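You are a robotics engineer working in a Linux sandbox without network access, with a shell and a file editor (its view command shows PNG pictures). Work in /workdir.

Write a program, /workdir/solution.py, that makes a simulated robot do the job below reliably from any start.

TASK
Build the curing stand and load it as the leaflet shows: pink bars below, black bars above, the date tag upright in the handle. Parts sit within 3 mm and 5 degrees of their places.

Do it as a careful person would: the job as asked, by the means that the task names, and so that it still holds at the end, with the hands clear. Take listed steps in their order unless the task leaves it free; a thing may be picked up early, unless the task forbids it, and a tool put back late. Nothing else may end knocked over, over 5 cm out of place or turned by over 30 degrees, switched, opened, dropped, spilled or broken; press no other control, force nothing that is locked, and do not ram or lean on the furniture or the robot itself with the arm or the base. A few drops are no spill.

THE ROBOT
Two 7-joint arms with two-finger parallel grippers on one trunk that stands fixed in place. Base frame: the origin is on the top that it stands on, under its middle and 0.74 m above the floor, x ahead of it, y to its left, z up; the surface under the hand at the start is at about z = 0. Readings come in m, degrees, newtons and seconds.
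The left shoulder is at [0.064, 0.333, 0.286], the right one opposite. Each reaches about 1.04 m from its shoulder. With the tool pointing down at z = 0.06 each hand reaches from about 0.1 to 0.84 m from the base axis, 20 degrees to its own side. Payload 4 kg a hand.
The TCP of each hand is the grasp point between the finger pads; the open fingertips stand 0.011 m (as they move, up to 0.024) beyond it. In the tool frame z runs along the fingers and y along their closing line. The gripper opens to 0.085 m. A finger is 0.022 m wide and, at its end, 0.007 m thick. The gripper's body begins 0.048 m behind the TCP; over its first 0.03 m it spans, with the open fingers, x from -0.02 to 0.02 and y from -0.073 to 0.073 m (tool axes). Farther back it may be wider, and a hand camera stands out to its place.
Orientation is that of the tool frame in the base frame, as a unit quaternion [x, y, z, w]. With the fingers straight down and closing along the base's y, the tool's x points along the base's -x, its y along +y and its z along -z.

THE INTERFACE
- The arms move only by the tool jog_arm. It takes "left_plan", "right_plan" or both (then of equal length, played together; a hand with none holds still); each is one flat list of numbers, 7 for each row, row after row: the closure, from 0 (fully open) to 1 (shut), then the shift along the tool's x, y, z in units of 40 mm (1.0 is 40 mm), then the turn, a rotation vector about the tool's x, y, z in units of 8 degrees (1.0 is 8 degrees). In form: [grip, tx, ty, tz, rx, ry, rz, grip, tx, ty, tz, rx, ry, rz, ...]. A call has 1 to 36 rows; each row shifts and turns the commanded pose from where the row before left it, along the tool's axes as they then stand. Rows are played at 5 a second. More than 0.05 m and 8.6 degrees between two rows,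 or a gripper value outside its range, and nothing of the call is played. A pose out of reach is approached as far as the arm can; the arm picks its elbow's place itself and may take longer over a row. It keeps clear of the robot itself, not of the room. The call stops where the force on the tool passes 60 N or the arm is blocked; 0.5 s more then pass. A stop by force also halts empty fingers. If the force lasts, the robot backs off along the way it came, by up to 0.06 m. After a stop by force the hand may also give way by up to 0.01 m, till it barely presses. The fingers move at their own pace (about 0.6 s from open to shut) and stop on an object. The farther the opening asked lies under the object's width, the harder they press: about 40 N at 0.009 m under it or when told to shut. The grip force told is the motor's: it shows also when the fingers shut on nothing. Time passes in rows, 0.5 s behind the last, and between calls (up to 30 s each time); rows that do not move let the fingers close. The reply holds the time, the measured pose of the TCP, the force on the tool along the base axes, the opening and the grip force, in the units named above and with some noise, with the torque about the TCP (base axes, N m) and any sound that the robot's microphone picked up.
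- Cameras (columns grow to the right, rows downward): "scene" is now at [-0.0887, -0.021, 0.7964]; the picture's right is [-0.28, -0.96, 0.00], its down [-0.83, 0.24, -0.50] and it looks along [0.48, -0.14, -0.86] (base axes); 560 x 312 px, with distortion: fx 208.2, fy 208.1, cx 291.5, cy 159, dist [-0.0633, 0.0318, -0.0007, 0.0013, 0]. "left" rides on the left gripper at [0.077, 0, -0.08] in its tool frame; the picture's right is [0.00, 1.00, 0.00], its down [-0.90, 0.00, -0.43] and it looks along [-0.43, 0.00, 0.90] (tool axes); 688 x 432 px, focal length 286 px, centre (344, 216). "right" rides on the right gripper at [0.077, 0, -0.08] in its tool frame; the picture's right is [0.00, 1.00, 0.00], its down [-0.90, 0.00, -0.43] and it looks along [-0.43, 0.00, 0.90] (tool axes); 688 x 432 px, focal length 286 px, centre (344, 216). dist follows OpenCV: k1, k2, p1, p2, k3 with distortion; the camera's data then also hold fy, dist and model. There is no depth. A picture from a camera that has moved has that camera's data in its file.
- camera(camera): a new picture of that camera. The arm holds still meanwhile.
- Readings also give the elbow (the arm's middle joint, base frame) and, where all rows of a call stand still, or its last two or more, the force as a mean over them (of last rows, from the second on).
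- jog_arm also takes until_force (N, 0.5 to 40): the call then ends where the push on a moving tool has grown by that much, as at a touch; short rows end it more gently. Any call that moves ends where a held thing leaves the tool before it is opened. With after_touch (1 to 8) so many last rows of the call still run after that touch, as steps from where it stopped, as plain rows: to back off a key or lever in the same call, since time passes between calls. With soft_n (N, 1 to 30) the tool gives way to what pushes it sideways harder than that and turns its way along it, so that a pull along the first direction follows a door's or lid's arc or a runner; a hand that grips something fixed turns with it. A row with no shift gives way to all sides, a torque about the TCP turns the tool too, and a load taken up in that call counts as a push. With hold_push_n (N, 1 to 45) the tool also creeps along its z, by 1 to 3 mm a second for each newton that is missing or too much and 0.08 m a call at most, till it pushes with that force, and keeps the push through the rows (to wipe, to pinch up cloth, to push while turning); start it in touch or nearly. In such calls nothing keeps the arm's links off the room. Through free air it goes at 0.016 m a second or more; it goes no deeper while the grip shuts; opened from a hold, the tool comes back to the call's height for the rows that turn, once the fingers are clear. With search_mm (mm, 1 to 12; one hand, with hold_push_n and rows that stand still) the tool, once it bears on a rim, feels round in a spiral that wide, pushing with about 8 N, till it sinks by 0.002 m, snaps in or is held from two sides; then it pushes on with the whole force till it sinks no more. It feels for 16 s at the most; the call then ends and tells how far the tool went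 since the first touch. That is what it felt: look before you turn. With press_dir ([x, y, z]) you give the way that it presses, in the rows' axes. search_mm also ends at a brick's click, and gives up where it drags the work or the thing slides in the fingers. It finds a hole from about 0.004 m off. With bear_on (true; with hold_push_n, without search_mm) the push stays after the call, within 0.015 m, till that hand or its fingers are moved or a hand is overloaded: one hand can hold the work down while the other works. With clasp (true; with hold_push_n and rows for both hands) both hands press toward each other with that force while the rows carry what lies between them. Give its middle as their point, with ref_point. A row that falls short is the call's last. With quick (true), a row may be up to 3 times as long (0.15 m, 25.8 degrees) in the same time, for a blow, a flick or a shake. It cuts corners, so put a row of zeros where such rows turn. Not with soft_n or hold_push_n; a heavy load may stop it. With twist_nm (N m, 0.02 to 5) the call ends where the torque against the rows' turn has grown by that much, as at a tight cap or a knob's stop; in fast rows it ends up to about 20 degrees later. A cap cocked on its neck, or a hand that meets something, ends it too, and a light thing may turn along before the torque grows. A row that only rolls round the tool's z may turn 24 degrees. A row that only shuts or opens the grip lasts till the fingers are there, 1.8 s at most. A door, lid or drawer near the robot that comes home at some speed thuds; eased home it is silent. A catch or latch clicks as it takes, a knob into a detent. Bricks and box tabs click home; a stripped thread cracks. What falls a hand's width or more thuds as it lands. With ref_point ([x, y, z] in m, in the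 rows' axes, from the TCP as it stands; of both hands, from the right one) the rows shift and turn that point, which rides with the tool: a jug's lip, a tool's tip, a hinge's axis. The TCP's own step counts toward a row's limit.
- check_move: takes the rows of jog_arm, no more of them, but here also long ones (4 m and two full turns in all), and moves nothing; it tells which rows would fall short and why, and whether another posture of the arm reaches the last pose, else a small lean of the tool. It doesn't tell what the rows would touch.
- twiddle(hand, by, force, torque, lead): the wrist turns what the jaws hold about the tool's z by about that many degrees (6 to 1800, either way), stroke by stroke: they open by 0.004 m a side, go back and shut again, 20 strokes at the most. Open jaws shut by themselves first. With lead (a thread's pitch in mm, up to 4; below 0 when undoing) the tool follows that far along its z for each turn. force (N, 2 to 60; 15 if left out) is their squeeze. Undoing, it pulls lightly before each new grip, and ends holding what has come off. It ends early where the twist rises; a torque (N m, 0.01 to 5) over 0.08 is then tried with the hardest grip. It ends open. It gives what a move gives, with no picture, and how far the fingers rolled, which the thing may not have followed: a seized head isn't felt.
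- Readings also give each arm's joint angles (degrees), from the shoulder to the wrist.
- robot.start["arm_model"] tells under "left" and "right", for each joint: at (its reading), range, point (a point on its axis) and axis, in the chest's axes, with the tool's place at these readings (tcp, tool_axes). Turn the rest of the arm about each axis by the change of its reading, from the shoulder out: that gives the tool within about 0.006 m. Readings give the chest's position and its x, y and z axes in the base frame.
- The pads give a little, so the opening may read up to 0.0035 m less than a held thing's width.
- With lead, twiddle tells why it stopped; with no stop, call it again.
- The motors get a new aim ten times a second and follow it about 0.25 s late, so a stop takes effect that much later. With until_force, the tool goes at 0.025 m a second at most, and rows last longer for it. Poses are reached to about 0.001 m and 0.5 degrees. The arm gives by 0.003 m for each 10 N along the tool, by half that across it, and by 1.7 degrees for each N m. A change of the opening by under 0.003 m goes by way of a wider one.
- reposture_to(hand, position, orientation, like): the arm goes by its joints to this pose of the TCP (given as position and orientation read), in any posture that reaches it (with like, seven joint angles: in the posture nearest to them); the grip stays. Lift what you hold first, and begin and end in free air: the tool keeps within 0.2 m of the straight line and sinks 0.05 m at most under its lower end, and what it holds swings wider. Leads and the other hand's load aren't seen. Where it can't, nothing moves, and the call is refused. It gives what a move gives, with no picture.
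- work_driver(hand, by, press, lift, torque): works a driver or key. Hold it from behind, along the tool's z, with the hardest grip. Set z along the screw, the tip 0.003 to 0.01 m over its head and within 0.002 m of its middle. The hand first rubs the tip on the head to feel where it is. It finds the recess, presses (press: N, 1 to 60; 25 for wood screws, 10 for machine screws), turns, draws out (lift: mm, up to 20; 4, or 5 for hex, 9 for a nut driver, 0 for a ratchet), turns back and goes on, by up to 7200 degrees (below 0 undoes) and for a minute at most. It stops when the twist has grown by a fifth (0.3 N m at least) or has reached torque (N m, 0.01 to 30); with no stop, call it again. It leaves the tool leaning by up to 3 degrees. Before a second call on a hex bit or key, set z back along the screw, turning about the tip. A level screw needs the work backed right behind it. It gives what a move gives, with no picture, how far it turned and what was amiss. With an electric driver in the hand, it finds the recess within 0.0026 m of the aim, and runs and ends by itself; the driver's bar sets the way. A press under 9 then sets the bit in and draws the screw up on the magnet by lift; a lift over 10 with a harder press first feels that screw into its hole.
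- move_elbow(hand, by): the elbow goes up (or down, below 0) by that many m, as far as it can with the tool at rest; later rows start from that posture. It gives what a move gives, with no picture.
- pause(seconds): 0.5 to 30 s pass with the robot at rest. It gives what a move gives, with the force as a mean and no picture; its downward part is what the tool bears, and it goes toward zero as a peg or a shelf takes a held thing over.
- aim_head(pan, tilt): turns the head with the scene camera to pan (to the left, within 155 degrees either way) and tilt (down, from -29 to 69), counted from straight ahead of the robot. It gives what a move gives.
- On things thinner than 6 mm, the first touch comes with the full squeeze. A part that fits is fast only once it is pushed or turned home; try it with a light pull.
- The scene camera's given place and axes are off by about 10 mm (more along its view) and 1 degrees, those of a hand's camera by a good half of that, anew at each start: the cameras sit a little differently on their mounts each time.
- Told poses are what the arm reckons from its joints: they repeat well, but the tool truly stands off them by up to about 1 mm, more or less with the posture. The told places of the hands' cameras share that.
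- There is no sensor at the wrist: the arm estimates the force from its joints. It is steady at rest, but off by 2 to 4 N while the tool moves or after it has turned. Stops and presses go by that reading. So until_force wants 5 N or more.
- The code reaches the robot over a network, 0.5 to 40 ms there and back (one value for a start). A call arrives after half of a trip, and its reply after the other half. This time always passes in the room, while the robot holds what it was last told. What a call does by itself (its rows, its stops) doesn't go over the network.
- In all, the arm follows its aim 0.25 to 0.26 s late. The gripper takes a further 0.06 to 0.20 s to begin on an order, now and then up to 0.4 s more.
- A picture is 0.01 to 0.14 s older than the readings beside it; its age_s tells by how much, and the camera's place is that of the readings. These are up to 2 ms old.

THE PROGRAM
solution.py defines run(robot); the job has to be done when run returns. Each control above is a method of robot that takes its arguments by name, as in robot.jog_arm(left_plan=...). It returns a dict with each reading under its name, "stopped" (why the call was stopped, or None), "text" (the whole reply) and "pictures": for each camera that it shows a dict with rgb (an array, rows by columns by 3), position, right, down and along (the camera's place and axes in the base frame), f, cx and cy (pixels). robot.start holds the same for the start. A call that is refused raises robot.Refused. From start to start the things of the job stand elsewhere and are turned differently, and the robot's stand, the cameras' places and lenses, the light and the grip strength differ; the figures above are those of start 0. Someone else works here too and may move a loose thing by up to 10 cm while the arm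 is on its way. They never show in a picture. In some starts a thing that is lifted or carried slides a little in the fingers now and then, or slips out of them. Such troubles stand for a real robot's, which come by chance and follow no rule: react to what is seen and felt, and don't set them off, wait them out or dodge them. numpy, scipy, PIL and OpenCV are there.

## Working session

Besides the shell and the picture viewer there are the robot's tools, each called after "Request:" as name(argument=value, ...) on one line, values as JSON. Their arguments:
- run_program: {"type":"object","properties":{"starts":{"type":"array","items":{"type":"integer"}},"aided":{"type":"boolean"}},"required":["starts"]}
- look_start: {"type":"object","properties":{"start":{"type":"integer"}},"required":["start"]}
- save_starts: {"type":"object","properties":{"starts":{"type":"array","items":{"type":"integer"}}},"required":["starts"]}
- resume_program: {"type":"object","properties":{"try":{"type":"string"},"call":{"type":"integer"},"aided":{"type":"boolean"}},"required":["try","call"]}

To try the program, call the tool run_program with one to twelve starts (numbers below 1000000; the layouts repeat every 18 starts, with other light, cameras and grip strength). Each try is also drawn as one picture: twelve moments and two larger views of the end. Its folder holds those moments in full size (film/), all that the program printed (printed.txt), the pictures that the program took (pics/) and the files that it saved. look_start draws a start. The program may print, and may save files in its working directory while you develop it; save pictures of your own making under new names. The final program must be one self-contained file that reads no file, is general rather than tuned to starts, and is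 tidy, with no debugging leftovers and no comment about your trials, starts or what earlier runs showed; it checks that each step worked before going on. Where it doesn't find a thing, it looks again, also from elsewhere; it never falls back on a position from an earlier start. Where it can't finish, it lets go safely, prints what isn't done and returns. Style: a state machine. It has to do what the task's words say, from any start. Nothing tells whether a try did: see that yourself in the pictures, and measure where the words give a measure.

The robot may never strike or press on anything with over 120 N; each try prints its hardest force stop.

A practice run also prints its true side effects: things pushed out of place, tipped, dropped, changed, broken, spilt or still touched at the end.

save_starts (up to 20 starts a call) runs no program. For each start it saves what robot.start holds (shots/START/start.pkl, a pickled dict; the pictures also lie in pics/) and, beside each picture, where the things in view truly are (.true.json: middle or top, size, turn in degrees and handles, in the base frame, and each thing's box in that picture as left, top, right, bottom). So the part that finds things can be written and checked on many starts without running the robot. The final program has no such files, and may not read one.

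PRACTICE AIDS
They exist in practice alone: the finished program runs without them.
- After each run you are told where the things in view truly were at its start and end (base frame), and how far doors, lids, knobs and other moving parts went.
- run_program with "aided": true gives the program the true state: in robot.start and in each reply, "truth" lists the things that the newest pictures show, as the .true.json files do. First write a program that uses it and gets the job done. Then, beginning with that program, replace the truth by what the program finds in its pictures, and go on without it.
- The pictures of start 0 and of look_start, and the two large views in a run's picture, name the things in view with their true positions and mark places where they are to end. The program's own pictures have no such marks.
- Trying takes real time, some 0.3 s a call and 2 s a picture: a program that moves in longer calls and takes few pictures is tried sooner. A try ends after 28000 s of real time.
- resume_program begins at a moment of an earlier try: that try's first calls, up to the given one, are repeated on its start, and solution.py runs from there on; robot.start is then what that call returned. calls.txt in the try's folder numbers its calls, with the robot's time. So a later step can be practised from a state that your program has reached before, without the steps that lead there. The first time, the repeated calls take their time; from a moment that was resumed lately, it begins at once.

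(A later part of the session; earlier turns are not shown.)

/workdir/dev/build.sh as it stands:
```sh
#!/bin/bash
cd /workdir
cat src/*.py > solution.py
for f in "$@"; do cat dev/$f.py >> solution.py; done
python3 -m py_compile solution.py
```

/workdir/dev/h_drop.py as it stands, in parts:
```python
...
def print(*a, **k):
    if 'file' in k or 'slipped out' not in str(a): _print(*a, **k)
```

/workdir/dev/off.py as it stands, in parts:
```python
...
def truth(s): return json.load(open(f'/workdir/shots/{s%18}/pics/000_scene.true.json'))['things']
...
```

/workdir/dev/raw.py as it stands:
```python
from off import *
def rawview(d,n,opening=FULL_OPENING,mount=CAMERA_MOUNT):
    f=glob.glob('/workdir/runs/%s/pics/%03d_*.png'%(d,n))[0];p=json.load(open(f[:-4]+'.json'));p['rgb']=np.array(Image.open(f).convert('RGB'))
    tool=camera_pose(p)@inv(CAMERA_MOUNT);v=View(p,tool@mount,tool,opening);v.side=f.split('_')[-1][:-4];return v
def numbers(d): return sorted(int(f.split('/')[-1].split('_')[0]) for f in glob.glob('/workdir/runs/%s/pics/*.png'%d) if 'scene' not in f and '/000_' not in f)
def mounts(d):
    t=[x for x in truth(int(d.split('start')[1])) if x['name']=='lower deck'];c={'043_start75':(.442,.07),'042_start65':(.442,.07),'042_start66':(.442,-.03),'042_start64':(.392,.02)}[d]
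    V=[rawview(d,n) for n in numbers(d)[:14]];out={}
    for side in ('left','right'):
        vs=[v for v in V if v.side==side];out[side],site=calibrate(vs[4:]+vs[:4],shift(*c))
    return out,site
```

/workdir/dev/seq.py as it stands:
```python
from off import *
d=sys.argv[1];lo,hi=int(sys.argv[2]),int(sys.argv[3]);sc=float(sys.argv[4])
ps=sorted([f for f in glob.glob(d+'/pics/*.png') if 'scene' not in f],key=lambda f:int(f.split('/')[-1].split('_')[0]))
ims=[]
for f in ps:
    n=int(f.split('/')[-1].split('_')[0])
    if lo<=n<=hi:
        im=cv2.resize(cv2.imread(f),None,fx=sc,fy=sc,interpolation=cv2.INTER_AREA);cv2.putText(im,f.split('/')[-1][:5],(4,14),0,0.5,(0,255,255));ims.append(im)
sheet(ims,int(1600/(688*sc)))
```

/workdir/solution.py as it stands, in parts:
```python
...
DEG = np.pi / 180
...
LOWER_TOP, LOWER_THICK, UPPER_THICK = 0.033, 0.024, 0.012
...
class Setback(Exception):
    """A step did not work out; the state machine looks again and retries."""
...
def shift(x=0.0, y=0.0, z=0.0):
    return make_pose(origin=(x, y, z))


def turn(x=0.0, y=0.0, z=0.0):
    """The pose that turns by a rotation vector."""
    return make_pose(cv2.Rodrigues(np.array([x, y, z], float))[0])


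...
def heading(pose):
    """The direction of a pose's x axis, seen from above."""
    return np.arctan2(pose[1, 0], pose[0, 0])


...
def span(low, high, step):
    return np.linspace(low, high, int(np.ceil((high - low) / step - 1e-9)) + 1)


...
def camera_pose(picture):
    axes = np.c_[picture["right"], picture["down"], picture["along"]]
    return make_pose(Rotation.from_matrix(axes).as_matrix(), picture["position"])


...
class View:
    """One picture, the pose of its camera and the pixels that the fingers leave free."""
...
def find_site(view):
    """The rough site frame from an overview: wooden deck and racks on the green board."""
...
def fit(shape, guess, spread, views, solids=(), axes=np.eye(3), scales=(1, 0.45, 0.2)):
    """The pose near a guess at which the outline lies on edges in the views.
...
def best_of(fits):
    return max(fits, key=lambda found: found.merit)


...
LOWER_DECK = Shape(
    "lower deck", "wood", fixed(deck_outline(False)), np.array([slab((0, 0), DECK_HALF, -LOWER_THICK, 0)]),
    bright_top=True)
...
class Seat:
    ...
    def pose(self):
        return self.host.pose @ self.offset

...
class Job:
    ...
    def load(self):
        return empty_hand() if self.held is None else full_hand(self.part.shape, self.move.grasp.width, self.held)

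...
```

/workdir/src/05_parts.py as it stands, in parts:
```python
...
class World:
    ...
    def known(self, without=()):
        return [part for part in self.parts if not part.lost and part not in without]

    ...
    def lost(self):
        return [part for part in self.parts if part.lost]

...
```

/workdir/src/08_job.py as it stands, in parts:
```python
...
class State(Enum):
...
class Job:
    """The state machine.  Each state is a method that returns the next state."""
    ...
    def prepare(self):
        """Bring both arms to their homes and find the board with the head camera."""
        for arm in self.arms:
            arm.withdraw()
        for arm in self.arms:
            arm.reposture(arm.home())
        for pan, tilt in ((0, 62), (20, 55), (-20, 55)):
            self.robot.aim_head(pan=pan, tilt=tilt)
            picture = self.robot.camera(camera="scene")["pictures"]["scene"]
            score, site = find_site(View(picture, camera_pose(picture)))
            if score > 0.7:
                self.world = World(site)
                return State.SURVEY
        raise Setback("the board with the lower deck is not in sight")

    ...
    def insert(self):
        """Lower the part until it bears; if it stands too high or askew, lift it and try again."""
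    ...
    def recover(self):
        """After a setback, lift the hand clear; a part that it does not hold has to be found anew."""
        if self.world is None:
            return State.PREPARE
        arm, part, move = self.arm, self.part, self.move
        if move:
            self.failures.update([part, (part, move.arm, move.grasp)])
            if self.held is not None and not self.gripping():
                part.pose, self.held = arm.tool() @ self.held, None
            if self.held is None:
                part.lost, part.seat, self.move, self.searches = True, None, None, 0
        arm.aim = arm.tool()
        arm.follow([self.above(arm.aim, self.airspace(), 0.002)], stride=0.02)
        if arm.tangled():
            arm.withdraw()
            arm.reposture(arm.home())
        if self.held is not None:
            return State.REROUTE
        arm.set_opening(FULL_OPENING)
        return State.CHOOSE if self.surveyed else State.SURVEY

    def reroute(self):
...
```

```bash
cd /workdir; grep -n "    def survey" -A40 src/08_job.py; grep -n "def calibrate" -A60 solution.py; grep -n "def find_site" -A40 solution.py; grep -n "    def run" -B3 -A32 src/08_job.py; grep -n "^CLOSE_UPS\|^OVERVIEW\|^PATIENCE" -A2 solution.py
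```

```text
248:    def survey(self):
249-        """Take pictures with both hands, calibrate their cameras on the lower deck and find all parts."""
250-        views = []
251-        for arm in self.arms:
252-            self.use(arm)
253-            sway = 0.3 * np.sin(2 * self.setbacks)
254-            overviews, close_ups = self.look_from(OVERVIEWS, sway), self.look_from(CLOSE_UPS, sway)
255-            arm.mount, site = calibrate(close_ups + overviews, self.world.site)
256-            views += [view.remounted(arm.mount) for view in overviews + close_ups]
257-            self.world = World(site, views)
258-        self.world.locate(views)
259-        self.surveyed = True
260-        return State.CHOOSE
261-
262-    def search(self):
263-        """Look for the lost parts: where the first was last seen, then over both halves of the table."""
264-        world, (lap, stage) = self.world, divmod(self.searches, 3)
265-        spot, sway = world.lost()[0].pose[:3, 3] + 0.7 * world.lost()[0].pushed, 0.6 * np.sin(2 * lap)
266-        self.searches += 1
267-        if stage == 0:
268-            self.use(self.handiest(spot)[0])
269-            self.views, seen = [], self.look_around(spot, 0.25, sway)
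270-        else:
271-            self.use(self.handiest(spot)[0] if stage == 1 else next(arm for arm in self.arms if arm is not self.arm))
272-            seen = self.look_from(OVERVIEWS, sway)
273-        self.views += seen
274-        world.refresh(seen, world.known())
275-        if self.views:
276-            world.locate(self.views)
277-        return State.EXAMINE if world.lost() and self.views else State.CHOOSE
278-
279-    def examine(self):
280-        """Take a close look wherever the pictures hint at a lost part that has tumbled."""
281-        world = self.world
282-        for shape in [part.shape for part in world.lost()]:
283-            pose = world.suspect(shape, self.views)
284-            if pose is not None:
285-                self.use(self.handiest(pose[:3, 3])[0])
286-                views = self.look_around(pose[:3, 3], pose[2, 3] + 0.14, 0.3)
287-                found = world.weigh(shape, pose @ np.array(shape.lookalikes), TUMBLED, views)
288-                if found.support > SURE:
726:def calibrate(views, site):
727-    """The camera's mount and the site frame that make all views of the lower deck agree."""
728-    guess, spread = site @ shift(z=LOWER_TOP), (0.012, 0.012, 0.004, 0.015, 0.015, 0.03)
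729-    scales = (1, 0.6, 0.35, 0.2, 0.1)
730-    guess = best_of(fit(LOWER_DECK, guess @ shift(*offset), spread, views[:1], scales=scales)
731-                    for offset in product((-0.02, 0, 0.02), repeat=2)).pose
732-    marks = deck_outline(False)[::5, 0]
733-    sightings = []
734-    for view in views:
735-        found = fit(LOWER_DECK, guess, spread, [view], scales=scales)
736-        if found.support > 0.65 and found.count > 110:
737-            pixels = view.project(place(found.pose, marks))
738-            seen = view.read(view.free, pixels) > 0
739-            sightings.append((view, marks[seen], pixels[seen]))
740-    if len(sightings) < 3:
741-        raise Setback("the lower deck does not show well enough")
742-
743-    def unpack(x):
744-        return CAMERA_MOUNT @ nudge(np.eye(4), x[:6]), shift(x[6], x[7]) @ turn(z=x[8])
745-
746-    def misses(x):
747-        mount, frame = unpack(x)
748-        deck = frame @ shift(z=LOWER_TOP)
749-        return np.concatenate([100 * x[:6], *[
750-            (view.project(place(view.pose @ inv(view.tool @ mount) @ deck, points)) - pixels).ravel()
751-            for view, points, pixels in sightings]])
752-
753-    result = least_squares(misses, np.r_[np.zeros(6), guess[:2, 3], heading(guess)], x_scale=0.01, loss="soft_l1")
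754-    if np.median(np.abs(result.fun)) > 1.0:
755-        raise Setback("the views of the lower deck do not agree")
756-    return unpack(result.x)
757-
758-
759-def propose(shape, views, ground, low, high):
760-    """Likely poses of a part between two corners, best first: level outlines of its size and colour."""
761-    cell = 0.002
762-    xs, ys = np.arange(low[0], high[0], cell), np.arange(low[1], high[1], cell)
763-    floor = np.c_[grid(xs, ys), ground.height(grid(xs, ys), 0.01)].reshape(len(xs), -1, 3)
764-    proposals = []
765-    for half, height, poses in shape.rests:
766-        edges = sum(view.edge_plan(floor + height * UP) for view in views)
767-        edges = cv2.GaussianBlur(edges, (0, 0), 1.2)[::2, ::2]
768-        cosine, sine = np.moveaxis(edges[..., :2] / (edges[..., 2:] + 0.15), -1, 0)
769-        colours = sum(view.colour_plan(floor[::2, ::2] + min(height, 0.025) * UP, shape.colour) for view in views)
770-        colour = colours[..., 0] / (colours[..., 1] + 0.15)
771-        reach = int(norm(half) / cell / 2) + 2
772-        offsets = 2 * cell * np.arange(-reach, reach + 1)
773-        yaws = np.arange(0, np.pi / (2 if half[0] == half[1] else 1), 0.005 / max(half))
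774-        scores = []
775-        for yaw in yaws:
776-            local = (grid(offsets, offsets) @ turn(z=yaw)[:2, :2]).reshape(len(offsets), -1, 2)
777-            within = np.abs(local) < half
778-            inside = within.all(-1) / within.all(-1).sum()
779-            aligned = np.cos(2 * yaw) * cosine + np.sin(2 * yaw) * sine
780-            outline = 1.0
781-            for axis, side in product((0, 1), (1, -1)):
782-                line = np.exp(-0.5 * ((local[..., axis] - side * half[axis]) / 0.0025) ** 2) * within[..., 1 - axis]
783-                response = cv2.filter2D(aligned, -1, (1 - 2 * axis) * line / line.sum())
784-                outline *= (np.maximum(response, 0) + 0.02) ** (0.5 * half[1 - axis] / sum(half))
785-            waves = np.maximum(cv2.filter2D(aligned, -1, inside), 0) if height > BAR_HALF[2] else 0
786-            scores.append((outline + 0.7 * waves) * cv2.filter2D(colour, -1, inside))
338:def find_site(view):
339-    """The rough site frame from an overview: wooden deck and racks on the green board."""
340-    cell = 0.005
341-    xs, ys = span(-0.2, 1.0, cell), span(-0.9, 0.9, cell)
342-    pixels = view.project(np.c_[grid(xs, ys), np.full(len(xs) * len(ys), 0.02)])
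343-    wood, green = ((view.likeness(colour, pixels) * view.read(view.free, pixels)).reshape(len(xs), -1)
344-                   for colour in ("wood", "green"))
345-    offsets = span(-0.5, 0.5, cell)
346-    best = (-np.inf, None)
347-    for yaw in span(-60 * DEG, 60 * DEG, 2 * DEG):
348-        local = grid(offsets, offsets) @ turn(z=yaw)[:2, :2]
349-
350-        def patch(middle, half, grow=0.0):
351-            inside = (np.abs(local - middle) <= np.add(half, grow)).all(1)
352-            return inside.reshape(len(offsets), -1).astype(np.float32)
353-
354-        def contrast(middle, half, rim):
355-            inside, around = patch(middle, half), patch(middle, half, rim) - patch(middle, half)
356-            return inside / inside.sum() - around / around.sum()
357-
358-        wooden = contrast((0, 0), DECK_HALF, 0.02) + sum(0.3 * contrast(rack, POST_RACK_HALF, 0.015)
359-                                                         for rack in POST_RACKS)
360-        score = (cv2.filter2D(wood, -1, wooden, borderType=cv2.BORDER_CONSTANT)
361-                 + cv2.filter2D(green, -1, contrast(BOARD_MIDDLE, BOARD_HALF, 0.04), borderType=cv2.BORDER_CONSTANT))
362-        row, column = np.unravel_index(score.argmax(), score.shape)
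363-        if score[row, column] > best[0]:
364-            best = (score[row, column], shift(xs[row], ys[column]) @ turn(z=yaw))
365-    return best
366-
367-
368-# ------------------------------------------------------------------------------- outlines
369-# An outline has one row for each edge point: the point and the normals of the two faces there.
370-
371-def edge(start, end, first, second, step=0.005):
372-    count = max(2, round(norm(np.subtract(end, start)) / step))
373-    points = start + (np.arange(count)[:, None] + 0.5) / count * np.subtract(end, start)
374-    return np.stack(np.broadcast_arrays(points, np.array(first, float), np.array(second, float)), 1)
375-
376-
377-def rectangle(middle, half, height, face=1, walls=1, step=0.005):
378-    """The edges round a level face that looks up or down; the walls look outward or inward."""
49-        self.setbacks = self.searches = self.misses = self.reroutes = 0
50-        self.surveyed = False
51-
52:    def run(self, state=State.PREPARE):
53-        while state is not State.DONE:
54-            try:
55-                state = getattr(self, state.name.lower())()
56-            except Exception as setback:  # whatever went wrong, the hands must not be left as they are
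57-                print(f"{state.name.lower()}: {setback}")
58-                self.setbacks += 1
59-                state = ENDINGS.get(state, State.RECOVER if self.setbacks < MOST_SETBACKS else State.LET_GO)
60-
61-    # moving about
62-
63-    def airspace(self):
64-        return self.arm.airspace(self.world, None if self.held is None else self.part)
65-
66-    def load(self):
67-        return empty_hand() if self.held is None else full_hand(self.part.shape, self.move.grasp.width, self.held)
68-
69-    def above(self, tool, relief, margin):
70-        """The lowest pose at or straight above a tool pose that is clear of the relief."""
71-        return shift(z=relief.rise(place(tool, self.load()), margin)) @ tool
72-
73-    def way(self, goal):
74-        """Legs that lead straight up, across to above the goal, and down as far as the air is surely free."""
75-        def price(route):
76-            cost, tools = route
77-            return cost + (0.0 if self.held is None else 0.02 * self.world.peril(tools[:, :3, 3]).sum())
78-
79-        relief = self.airspace()
80-        for margin in (0.016, 0.008, 0.002):
81-            routes = list(self.arm.routes(self.arm.aim, goal, relief, self.load(), margin))
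82-            if routes:
83-                _, across = min(routes, key=price)
84-                return across[:1], across[1:], [self.above(goal, relief, margin)]
1799:OVERVIEWS = ((-0.06, 0.52, 0.36, 45), (0.07, 0.38, 0.36, 0), (-0.02, 0.30, 0.36, -90), (-0.12, 0.20, 0.36, 0))
1800:CLOSE_UPS = ((-0.01, 0.0, 0.20, 0), (-0.03, 0.01, 0.20, -90), (-0.03, 0.04, 0.20, 70))
1801-# How far under a part's width the fingers are told to close, and how far an arm gives outward as it pushes down.
1802-SQUEEZE, SPLAY = 0.011, 0.0004
```

```bash
cd /workdir/dev; ls ../runs/044_start80/pics/*.png | sed 's/.*\///' | head -230 | tr '\n' ' '; python seq.py ../runs/044_start80 10 62 0.55
```

```text
000_left.png 000_right.png 000_scene.png 009_scene.png 011_left.png 014_left.png 018_left.png 020_left.png 023_left.png 027_left.png 030_left.png 036_left.png 038_left.png 041_left.png 043_left.png 046_left.png 048_left.png 051_left.png 056_left.png 058_left.png 061_left.png 063_left.png 066_left.png 068_left.png 071_left.png 076_left.png 078_left.png 081_left.png 083_left.png 086_left.png 088_left.png 091_left.png 096_left.png 099_left.png 1001_left.png 1004_left.png 1008_right.png 1014_right.png 1017_right.png 1019_right.png 101_left.png 1024_right.png 1029_right.png 1031_right.png 1033_right.png 1035_right.png 103_left.png 106_left.png 108_left.png 111_left.png 116_left.png 119_left.png 121_left.png 123_left.png 126_left.png 128_left.png 130_left.png 135_left.png 137_left.png 140_left.png 142_left.png 144_left.png 146_left.png 149_left.png 153_left.png 155_left.png 158_left.png 160_left.png 162_left.png 164_left.png 167_left.png 171_left.png 173_left.png 175_left.png 178_left.png 180_left.png 182_left.png 184_left.png 189_left.png 191_left.png 193_left.png 195_left.png 197_left.png 200_left.png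 202_left.png 206_left.png 208_left.png 211_left.png 213_left.png 215_left.png 217_left.png 219_left.png 224_left.png 226_left.png 228_left.png 230_left.png 232_left.png 235_left.png 237_left.png 241_left.png 243_left.png 245_left.png 248_left.png 250_left.png 252_left.png 254_left.png 258_left.png 261_left.png 263_left.png 265_left.png 267_left.png 269_left.png 271_left.png 276_left.png 278_left.png 280_left.png 282_left.png 284_left.png 286_left.png 289_left.png 293_left.png 295_left.png 297_left.png 299_left.png 301_left.png 303_left.png 306_left.png 310_left.png 312_left.png 314_left.png 316_left.png 318_left.png 320_left.png 323_left.png 327_left.png 329_left.png 331_left.png 333_left.png 335_left.png 337_left.png 340_left.png 344_left.png 346_left.png 348_left.png 350_left.png 352_left.png 354_left.png 357_left.png 361_left.png 363_left.png 365_left.png 367_left.png 369_left.png 371_left.png 373_left.png 378_left.png 380_left.png 382_left.png 384_left.png 386_left.png 388_left.png 390_left.png 395_left.png 397_left.png 399_left.png 401_left.png 403_left.png 405_left.png 407_left.png 411_left.png 413_left.png 416_left.png 418_left.png 420_left.png 422_left.png 424_left.png 428_left.png 430_left.png 432_left.png 434_left.png 437_left.png 439_left.png 441_left.png 445_left.png 447_left.png 449_left.png 451_left.png 453_left.png 455_left.png 458_left.png 462_left.png 464_left.png 466_left.png 468_left.png 470_left.png 472_left.png 474_left.png 478_left.png 480_left.png 483_left.png 485_left.png 487_left.png 489_left.png 491_left.png 494_right.png 496_right.png 499_right.png 501_right.png 503_right.png 508_right.png 510_right.png 512_right.png 518_right.png 521_right.png 523_right.png 529_right.png 534_right.png 538_left.png 544_left.png 548_left.png 550_left.png 555_left.png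 561_left.png 563_left.png 569_left.png 572_left.png 574_left.png 579_left.png 584_left.png 586_left.png 
```

View /workdir/pics/m.png

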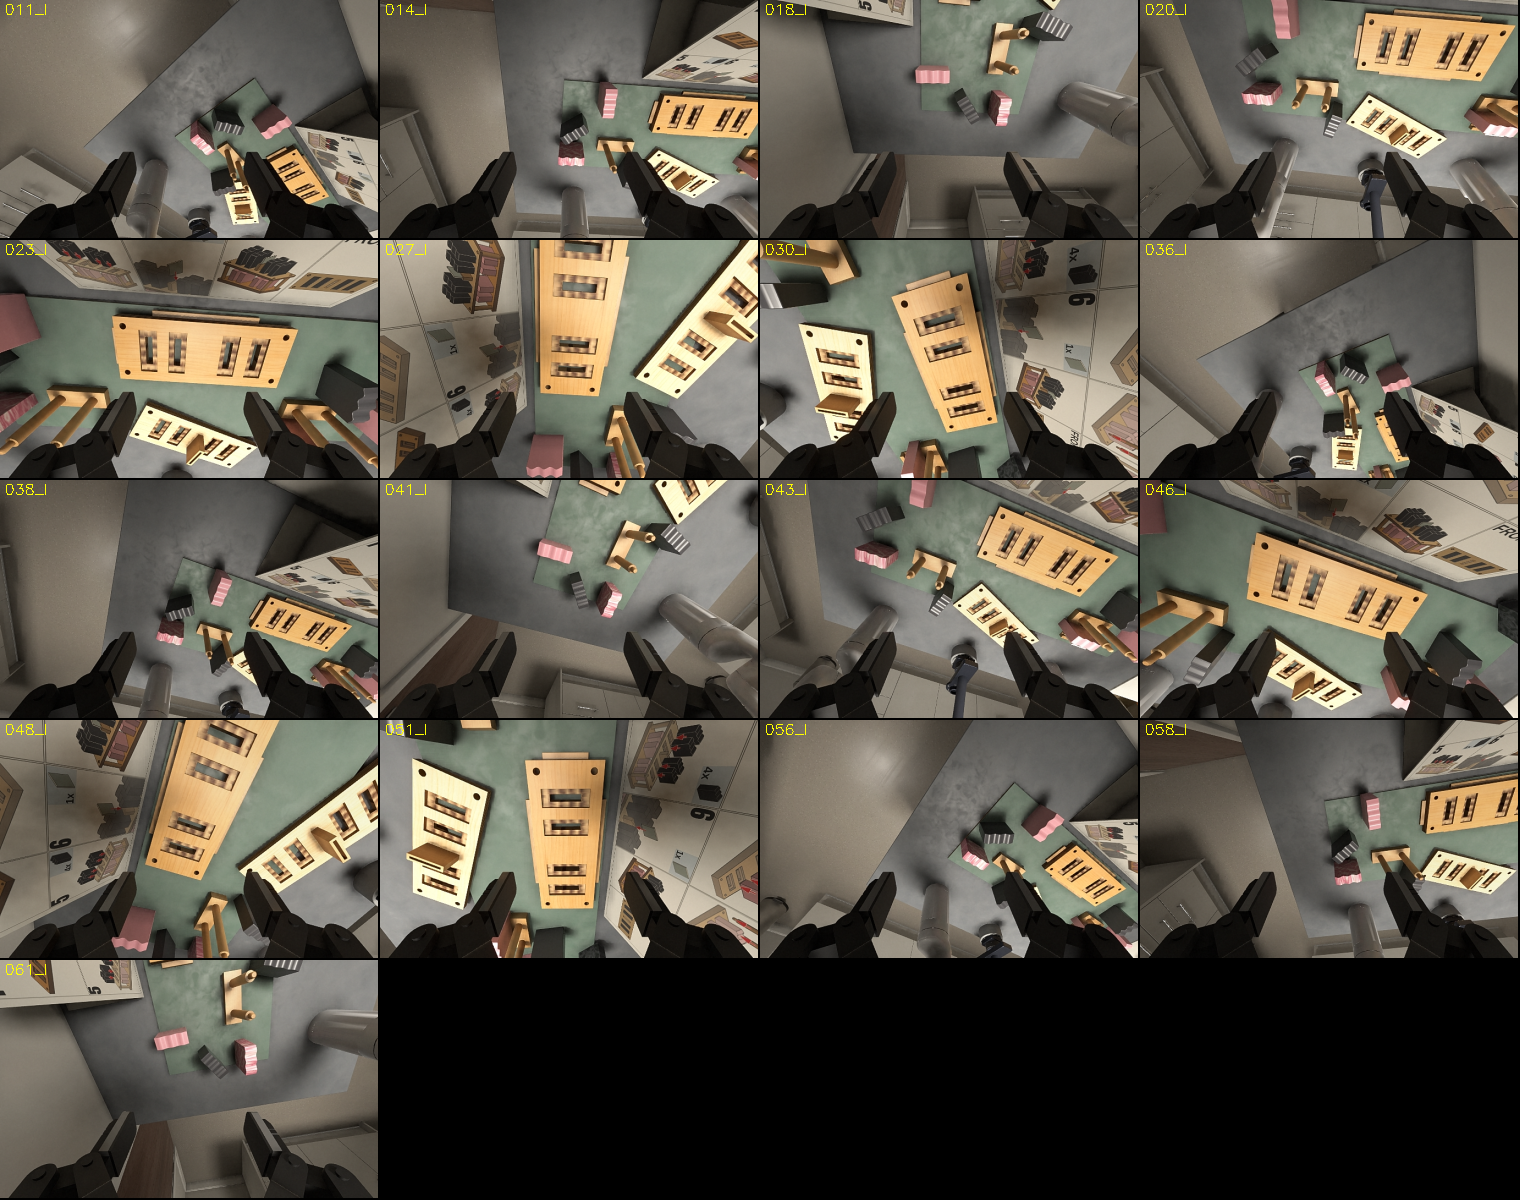

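```bash
cd /workdir/dev; cat > t_s.py <<'E'
from raw import *
from multiprocessing import Pool
def one(d):
    s=int(d.split('start')[1])
    fs=[f for f in sorted(glob.glob('/workdir/runs/%s/pics/*scene.png'%d)) if '/000_' not in f]
    if not fs: return None
    f=fs[0];p=json.load(open(f[:-4]+'.json'));p['rgb']=np.array(Image.open(f).convert('RGB'))
    score,site=find_site(View(p,camera_pose(p)))
    t=[x for x in truth(s) if x['name']=='lower deck']
    return d,score,site,t
if __name__=='__main__':
    ds=[d.split('/')[-1] for d in sorted(glob.glob('/workdir/runs/0[34]*_start*')) if int(d.split('/')[-1][:3])>=34]
    R=[r for r in Pool(4).map(one,ds) if r]
    pickle.dump(R,open('/tmp/sites.pkl','wb'))
    for d,score,site,t in R: print(d,'%.2f'%score,np.round(site[:2,3],3).tolist(),'%.1f'%(heading(site)/DEG),t[0].get('middle') if t else None)
E
nproc; time timeout 250 python t_s.py; grep -n "^MOST_SETBACKS\|MOST_SETBACKS =" ../solution.py
```

```text
2
037_start47 1.03 [0.46, 0.045] 0.0 None
037_start48 1.10 [0.44, -0.045] 2.0 None
037_start49 1.18 [0.41, 0.01] 0.0 None
037_start50 1.11 [0.44, 0.015] 0.0 None
037_start51 1.19 [0.425, 0.07] 0.0 None
037_start52 1.16 [0.445, 0.03] -2.0 None
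037_start53 1.20 [0.445, 0.075] 0.0 None
037_start54 1.34 [0.375, -0.13] 0.0 None
038_start18 1.05 [0.395, -0.13] 0.0 None
038_start20 1.22 [0.45, 0.095] 0.0 None
038_start21 1.24 [0.415, 0.055] 0.0 None
038_start22 1.00 [0.435, 0.075] 0.0 None
038_start25 1.32 [0.445, 0.045] 0.0 None
038_start26 0.98 [0.465, -0.025] 4.0 None
038_start30 1.07 [0.44, -0.04] 0.0 None
038_start33 1.17 [0.46, 0.06] -2.0 None
040_start100 1.44 [0.405, 0.035] 0.0 None
040_start101 1.28 [0.44, 0.06] -2.0 None
040_start102 1.10 [0.45, -0.04] 0.0 None
040_start103 1.13 [0.385, 0.015] 0.0 None
040_start104 1.19 [0.435, 0.015] 0.0 None
040_start105 1.30 [0.42, 0.075] 0.0 None
040_start106 1.01 [0.44, 0.025] 0.0 None
040_start107 1.26 [0.44, 0.065] 0.0 None
041_start55 1.37 [0.43, -0.04] 0.0 None
041_start56 1.31 [0.425, 0.07] 0.0 None
041_start57 1.23 [0.43, 0.075] 2.0 None
041_start58 1.18 [0.455, 0.06] 0.0 None
041_start59 1.31 [0.39, 0.03] 2.0 None
041_start60 1.27 [0.38, -0.08] 0.0 None
041_start61 1.33 [0.425, 0.03] 0.0 None
041_start62 1.25 [0.43, -0.035] 0.0 None
042_start63 1.12 [0.445, -0.045] 0.0 None
042_start64 1.49 [0.37, 0.03] 0.0 None
042_start65 1.10 [0.44, 0.06] 0.0 None
042_start66 1.19 [0.43, -0.02] 0.0 None
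042_start67 1.22 [0.4, 0.035] 0.0 None
042_start68 1.26 [0.415, 0.025] 0.0 None
042_start69 1.15 [0.45, 0.065] 0.0 None
042_start70 1.11 [0.445, 0.04] 0.0 None
043_start71 1.08 [0.445, 0.05] 0.0 None
043_start72 1.27 [0.38, -0.11] 0.0 None
043_start73 1.39 [0.415, -0.035] 0.0 None
043_start74 1.18 [0.455, 0.08] 0.0 None
043_start75 1.23 [0.415, 0.075] 0.0 None
043_start76 1.03 [0.43, 0.065] 0.0 None
043_start77 1.24 [0.39, 0.03] -2.0 None
043_start78 1.20 [0.395, -0.07] 2.0 None
044_start79 1.12 [0.455, 0.03] 0.0 None
044_start80 1.00 [0.48, -0.005] 4.0 None
044_start81 1.06 [0.445, -0.02] 0.0 None
044_start82 1.57 [0.385, 0.01] 0.0 None
044_start83 1.13 [0.445, 0.075] -2.0 None
044_start84 1.19 [0.43, -0.02] 0.0 None
044_start85 1.38 [0.385, 0.035] -2.0 None
044_start86 1.29 [0.435, 0.045] 0.0 None
1807:MOST_SETBACKS, MOST_SHIFTS, FEW_SEARCHES, MOST_SEARCHES = 30, 8, 3, 12
real	0m54.359s
user	1m44.736s
sys	0m0.487s
```

```bash
cd /workdir; grep -n "def park" -A14 src/08_job.py; grep -n "def withdraw" -A16 solution.py; grep -n "def reposture" -A16 solution.py; grep -n "^def span" -A5 solution.py; grep -n "def calibrate" src/*.py; grep -n "^ENDINGS" -A2 solution.py
cat > dev/t_c.py <<'E'
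from raw import *
R={r[0]:r for r in pickle.load(open('/tmp/sites.pkl','rb'))}
d='044_start80';site=R[d][2]
V=[rawview(d,n) for n in numbers(d)[:7]];vs=V[4:]+V[:4]
guess, spread = site @ shift(z=LOWER_TOP), (0.012, 0.012, 0.004, 0.015, 0.015, 0.03)
scales = (1, 0.6, 0.35, 0.2, 0.1)
t=time.time()
F=[((x,y,a),fit(LOWER_DECK, guess @ shift(x,y)@turn(z=a), spread, vs[:1], scales=scales)) for x,y,a in product(span(-0.06,0.06,0.02),span(-0.06,0.06,0.02),(-0.06,0,0.06))]
print(time.time()-t,len(F))
F.sort(key=lambda f:-f[1].merit)
for o,f in F[:14]: print(np.round(o,3),'%.2f/%d'%(f.support,f.count),np.round(f.pose[:3,3],4).tolist(),'%.1f'%(heading(f.pose)/DEG))
E
cd dev; python t_c.py
```

```text
95:    def park(self):
96-        self.travel(self.arm.home())
97-        if self.arm.tangled():
98-            self.arm.reposture(self.arm.home())
99-
100-    def use(self, arm):
101-        """Park the working arm unless it is this one."""
102-        if self.arm not in (None, arm):
103-            self.park()
104-        self.arm = arm
105-
106-    def gripping(self):
107-        width = self.move.grasp.width
108-        return abs(self.arm.width() - width) < min(0.005, 0.6 * width)
109-
1482:    def withdraw(self):
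1483-        """Draw the hand back, high over the table, to where the arm can change its posture."""
1484-        raised = self.aim = self.tool()
1485-        raised = shift(z=max(0.33 - raised[2, 3], 0.0)) @ raised
1486-        nearer = shift(x=min(0.42 - raised[0, 3], 0.0)) @ raised
1487-        self.jog(self.rows([[raised, nearer, make_pose(raised[:3, :3], (0.38, 0.36 * self.outward, 0.38))]]))
1488-        if self.tool()[2, 3] < 0.3:
1489-            raise Setback(f"the {self.side} hand does not come up")
1490-
1491-    def home(self):
1492-        return self.from_polar(PARKING * self.outward, 0.42, 0.33, 0, 0, 0)
1493-
1494-    def partner_solids(self):
1495-        """The space that the other arm takes up at home."""
1496-        return carry(shift(self.shoulder[0], -self.shoulder[1]) @ turn(z=-PARKING * self.outward),
1497-                     np.array([box((-0.06, -0.06, 0), (0.4, 0.06, 1.0)), box((0.33, -0.09, 0), (0.53, 0.09, 1.0))]))
1498-
1462:    def reposture(self, tool):
1463-        """Go to a tool pose by the joints, and end with the elbow up."""
1464-        like = self.posture(tool) / DEG * np.array([-1, 1, 1, 1, 1, 1, 1])
1465-        like[::2] *= self.outward
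1466-        self.readings.update(self.robot.reposture_to(
1467-            hand=self.side, position=tool[:3, 3].tolist(),
1468-            orientation=Rotation.from_matrix(tool[:3, :3]).as_quat().tolist(), like=like.tolist()))
1469-        self.aim = self.tool()
1470-
1471-    def raise_elbow(self):
1472-        """Undo the sideways drift of the elbow that comes with turning the hand."""
1473-        _, lean, swivel = self.sense("joint angles")[:3]
1474-        if abs(swivel) > 35 and lean > 12:
1475-            self.readings.update(self.robot.move_elbow(hand=self.side, by=0.2))
1476-
1477-    def tangled(self):
1478-        """Whether the elbow has wandered so far that the arm no longer moves as planned."""
110:def span(low, high, step):
111-    return np.linspace(low, high, int(np.ceil((high - low) / step - 1e-9)) + 1)
112-
113-
114-def box(low, high):
115-    """The eight corners of a box."""
src/05_parts.py:146:def calibrate(views, site):
1796:ENDINGS = {State.LET_GO: State.FINISH, State.FINISH: State.DONE}
1797-
1798-# Camera stations of the left arm in the site frame: x, y, z and heading; the right arm mirrors them.
5.5686047077178955 147
[-0.06 -0.04 -0.06] 0.87/273 [0.4356, -0.0299, 0.027] -0.1
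[-0.02 -0.02 -0.06] 0.87/273 [0.4357, -0.0299, 0.0271] -0.1
[-0.04 -0.02 -0.06] 0.87/273 [0.4356, -0.0299, 0.0271] -0.1
[-0.06 -0.02 -0.06] 0.87/273 [0.4356, -0.0299, 0.027] -0.1
[-0.04 -0.04 -0.06] 0.87/273 [0.4356, -0.0299, 0.0271] -0.1
[-0.04  0.   -0.06] 0.87/273 [0.4356, -0.0299, 0.0271] -0.1
[-0.06  0.   -0.06] 0.87/273 [0.4356, -0.0299, 0.0271] -0.1
[-0.04 -0.04  0.  ] 0.87/273 [0.4356, -0.0299, 0.027] -0.1
[-0.04 -0.02  0.  ] 0.87/273 [0.4356, -0.0299, 0.027] -0.1
[-0.06 -0.04  0.  ] 0.87/273 [0.4356, -0.0299, 0.027] -0.1
[-0.04  0.    0.  ] 0.87/273 [0.4356, -0.0299, 0.0271] -0.1
[-0.06 -0.02  0.  ] 0.87/273 [0.4356, -0.0299, 0.027] -0.1
[-0.06 -0.04  0.06] 0.87/273 [0.4356, -0.0299, 0.027] -0.1
[-0.04 -0.02  0.06] 0.51/276 [0.4384, -0.0298, 0.0279] 1.1
```

```bash
cd /workdir; python - <<'E'
import sys
sys.path.insert(0,'dev'); from ed import *
sub('src/05_parts.py',"""    guess = best_of(fit(LOWER_DECK, guess @ shift(*offset), spread, views[:1], scales=scales)
                    for offset in product((-0.02, 0, 0.02), repeat=2)).pose
""","""    offsets = span(-0.06, 0.06, 0.02)
    guess = best_of(fit(LOWER_DECK, guess @ shift(x, y) @ turn(z=yaw), spread, views[:1], scales=scales)
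                    for x, y, yaw in product(offsets, offsets, (-0.08, 0, 0.08))).pose
""")
sub('src/08_job.py',"""            self.robot.aim_head(pan=pan, tilt=tilt)
""","""            self.robot.aim_head(pan=pan + round(15 * np.sin(2 * self.setbacks)), tilt=tilt)
""")
sub('src/08_job.py',"""        if self.world is None:
            return State.PREPARE
""","""        if not self.surveyed:
            return State.PREPARE
""")
sub('src/08_job.py',"""        return State.CHOOSE if self.surveyed else State.SURVEY
""","""        return State.CHOOSE
""")
E
dev/build.sh; diff final_043.py solution.py; grep -n "robot.start" solution.py; python -c "import numpy as np; print(type(round(15*np.sin(2))))"
cat > dev/h_survey.py <<'E'


_calibrate, _count = calibrate, [0]


def calibrate(views, site):
    _count[0] += 1
    print("rough", site[:2, 3], heading(site) / DEG)
    if _count[0] in (1, 3):
        raise Setback("forced")
    mount, site = _calibrate(views, site)
    print("fine", site[:2, 3], heading(site) / DEG)
    return mount, site


def _choose(self):
    for part in self.world.known():
        print(part.shape.name, np.round(part.pose[:3, 3], 3))
    print("lost", len(self.world.lost()))
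    return State.FINISH


Job.choose = _choose
E
cat > dev/t_c2.py <<'E'
from raw import *
from multiprocessing import Pool
R={r[0]:r for r in pickle.load(open('/tmp/sites.pkl','rb'))}
def one(d):
    site=R[d][2];V=[rawview(d,n) for n in numbers(d)[:7]];V=[v for v in V if v.side=='left']
    try:
        m,s=calibrate(V[-3:]+V[:-3],site);return '%s %s %.2f'%(d,np.round(s[:2,3],4).tolist(),heading(s)/DEG)
    except Exception as e: return '%s FAIL %s'%(d,e)
if __name__=='__main__':
    for r in Pool(2).map(one,[d for d in R if d[:3] in('044','043')]+['038_start26','042_start64']): print(r)
E
cd dev; time python t_c2.py
```

```text
730,731c730,732
<     guess = best_of(fit(LOWER_DECK, guess @ shift(*offset), spread, views[:1], scales=scales)
<                     for offset in product((-0.02, 0, 0.02), repeat=2)).pose
---
>     offsets = span(-0.06, 0.06, 0.02)
>     guess = best_of(fit(LOWER_DECK, guess @ shift(x, y) @ turn(z=yaw), spread, views[:1], scales=scales)
>                     for x, y, yaw in product(offsets, offsets, (-0.08, 0, 0.08))).pose
2009c2010
<             self.robot.aim_head(pan=pan, tilt=tilt)
---
>             self.robot.aim_head(pan=pan + round(15 * np.sin(2 * self.setbacks)), tilt=tilt)
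2239c2240
<         if self.world is None:
---
>         if not self.surveyed:
2256c2257
<         return State.CHOOSE if self.surveyed else State.SURVEY
---
>         return State.CHOOSE
1282:        model = robot.start["arm_model"][side]
1815:        self.robot, self.readings = robot, dict(robot.start)
<class 'int'>
043_start71 [0.4418, 0.0699] -0.04
043_start72 [0.3926, -0.1288] 0.06
043_start73 [0.4427, -0.0302] -0.02
043_start74 [0.4423, 0.0697] 0.01
043_start75 [0.4414, 0.0707] 0.09
043_start76 [0.4416, 0.0709] 0.09
043_start77 [0.392, 0.0201] 0.09
043_start78 [0.3919, -0.0793] 0.05
044_start79 [0.4416, 0.022] 0.03
044_start80 [0.4408, -0.0297] -0.06
044_start81 [0.4415, -0.0289] -0.09
044_start82 [0.3912, 0.0213] 0.06
044_start83 [0.4421, 0.0695] -0.04
044_start84 [0.4411, -0.0298] -0.03
044_start85 [0.3916, 0.0203] 0.09
044_start86 [0.4417, 0.0209] -0.06
038_start26 [0.4421, -0.0299] 0.00
042_start64 [0.3911, 0.0195] -0.10
real	2m7.428s
user	4m10.306s
sys	0m0.591s
```

```bash
cd /workdir; cp solution.py final_045.py; cp -r src src_bak_045; dev/build.sh h_survey
```

```text
(no output)
```

Request:
resume_program(try="044_start80", call=1)

```text
start 80: the program ran to its end; ended at 249 s after 106 calls; force stops 0; side effects: none; picture: runs/045_start80/film.png
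truly, at the start (base frame, m): upper deck middle [0.202, -0.037, 0.034], turned 65.0 degrees; post middle [0.322, 0.185, 0.077], turned -90.0 degrees; post middle [0.322, 0.25, 0.077], turned -90.0 degrees; post middle [0.322, -0.245, 0.077], turned -90.0 degrees; post middle [0.322, -0.31, 0.077], turned -90.0 degrees; rose soap middle [0.303, 0.359, 0.051], turned -88.0 degrees; rose soap middle [0.285, -0.25, 0.051], turned -92.0 degrees; rose soap middle [0.483, 0.28, 0.051], turned -177.0 degrees; rose soap middle [0.32, -0.412, 0.051], turned -161.0 degrees; charcoal soap middle [0.509, -0.377, 0.051], turned 44.0 degrees; charcoal soap middle [0.241, 0.165, 0.051], turned 164.0 degrees; charcoal soap middle [0.396, -0.293, 0.051], turned 10.0 degrees; charcoal soap middle [0.391, 0.358, 0.051], turned 126.0 degrees; date tag middle [0.25, -0.277, 0.036], turned -90.0 degrees; leaflet middle [0.632, -0.03, 0.133], turned -90.0 degrees; lower deck middle [0.442, -0.03, 0.021], turned -90.0 degrees
truly, at the end (base frame, m): upper deck middle [0.202, -0.037, 0.034], turned 65.0 degrees; post middle [0.322, 0.185, 0.077], turned -90.0 degrees; post middle [0.322, 0.25, 0.077], turned -90.0 degrees; post middle [0.322, -0.245, 0.077], turned -90.0 degrees; post middle [0.322, -0.31, 0.077], turned -90.0 degrees; rose soap middle [0.303, 0.359, 0.051], turned -88.0 degrees; rose soap middle [0.285, -0.25, 0.051], turned -92.0 degrees; rose soap middle [0.483, 0.28, 0.051], turned -177.0 degrees; rose soap middle [0.32, -0.412, 0.051], turned -161.0 degrees; charcoal soap middle [0.509, -0.377, 0.051], turned 44.0 degrees; charcoal soap middle [0.241, 0.165, 0.051], turned 164.0 degrees; charcoal soap middle [0.396, -0.293, 0.051], turned 10.0 degrees; charcoal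 soap middle [0.391, 0.358, 0.051], turned 126.0 degrees; date tag middle [0.25, -0.277, 0.036], turned -90.0 degrees; slat middle [0.147, -0.815, 0.009], turned -92.0 degrees; washcloth middle [0.306, -0.903, 0.02], its own corners [[0.314, -0.907, 0.003], [0.36, -1.008, 0.003], [0.207, -0.881, 0.003], [0.35, -0.762, 0.004]], 32% lying open
rough [ 0.455 -0.03 ] 0.0
survey: forced
rough [ 0.48  -0.005] 4.000000000000005
fine [ 0.44111163 -0.02996765] -0.05237394105181622
rough [ 0.44111163 -0.02996765] -0.05237394105181622
survey: forced
rough [ 0.48 -0.01] 4.000000000000005
fine [ 0.44122146 -0.0301483 ] -0.0508735473849675
rough [ 0.44122146 -0.0301483 ] -0.0508735473849675
fine [ 0.44154246 -0.02869592] 0.16781335470001157
upper deck [ 0.203 -0.037  0.021]
date tag [ 0.25  -0.277  0.036]
post [0.321 0.25  0.077]
pink bar [0.303 0.359 0.051]
black bar [0.391 0.358 0.051]
post [0.321 0.185 0.078]
pink bar [0.482 0.279 0.051]
black bar [ 0.51  -0.375  0.051]
post [ 0.322 -0.244  0.077]
pink bar [ 0.321 -0.411  0.05 ]
black bar [0.24  0.165 0.051]
post [ 0.322 -0.309  0.077]
pink bar [ 0.285 -0.249  0.051]
black bar [ 0.396 -0.292  0.051]
lost 0
not in place: 4 x pink bar, 4 x post, 1 x upper deck, 4 x black bar, 1 x date tag
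```

```bash
cd /workdir; dev/build.sh; md5sum solution.py final_045.py; awk 'length>120' solution.py | wc -l
```

```text
4024219b99f9ecd396fe513e1e200ffa  solution.py
4024219b99f9ecd396fe513e1e200ffa  final_045.py
0
```

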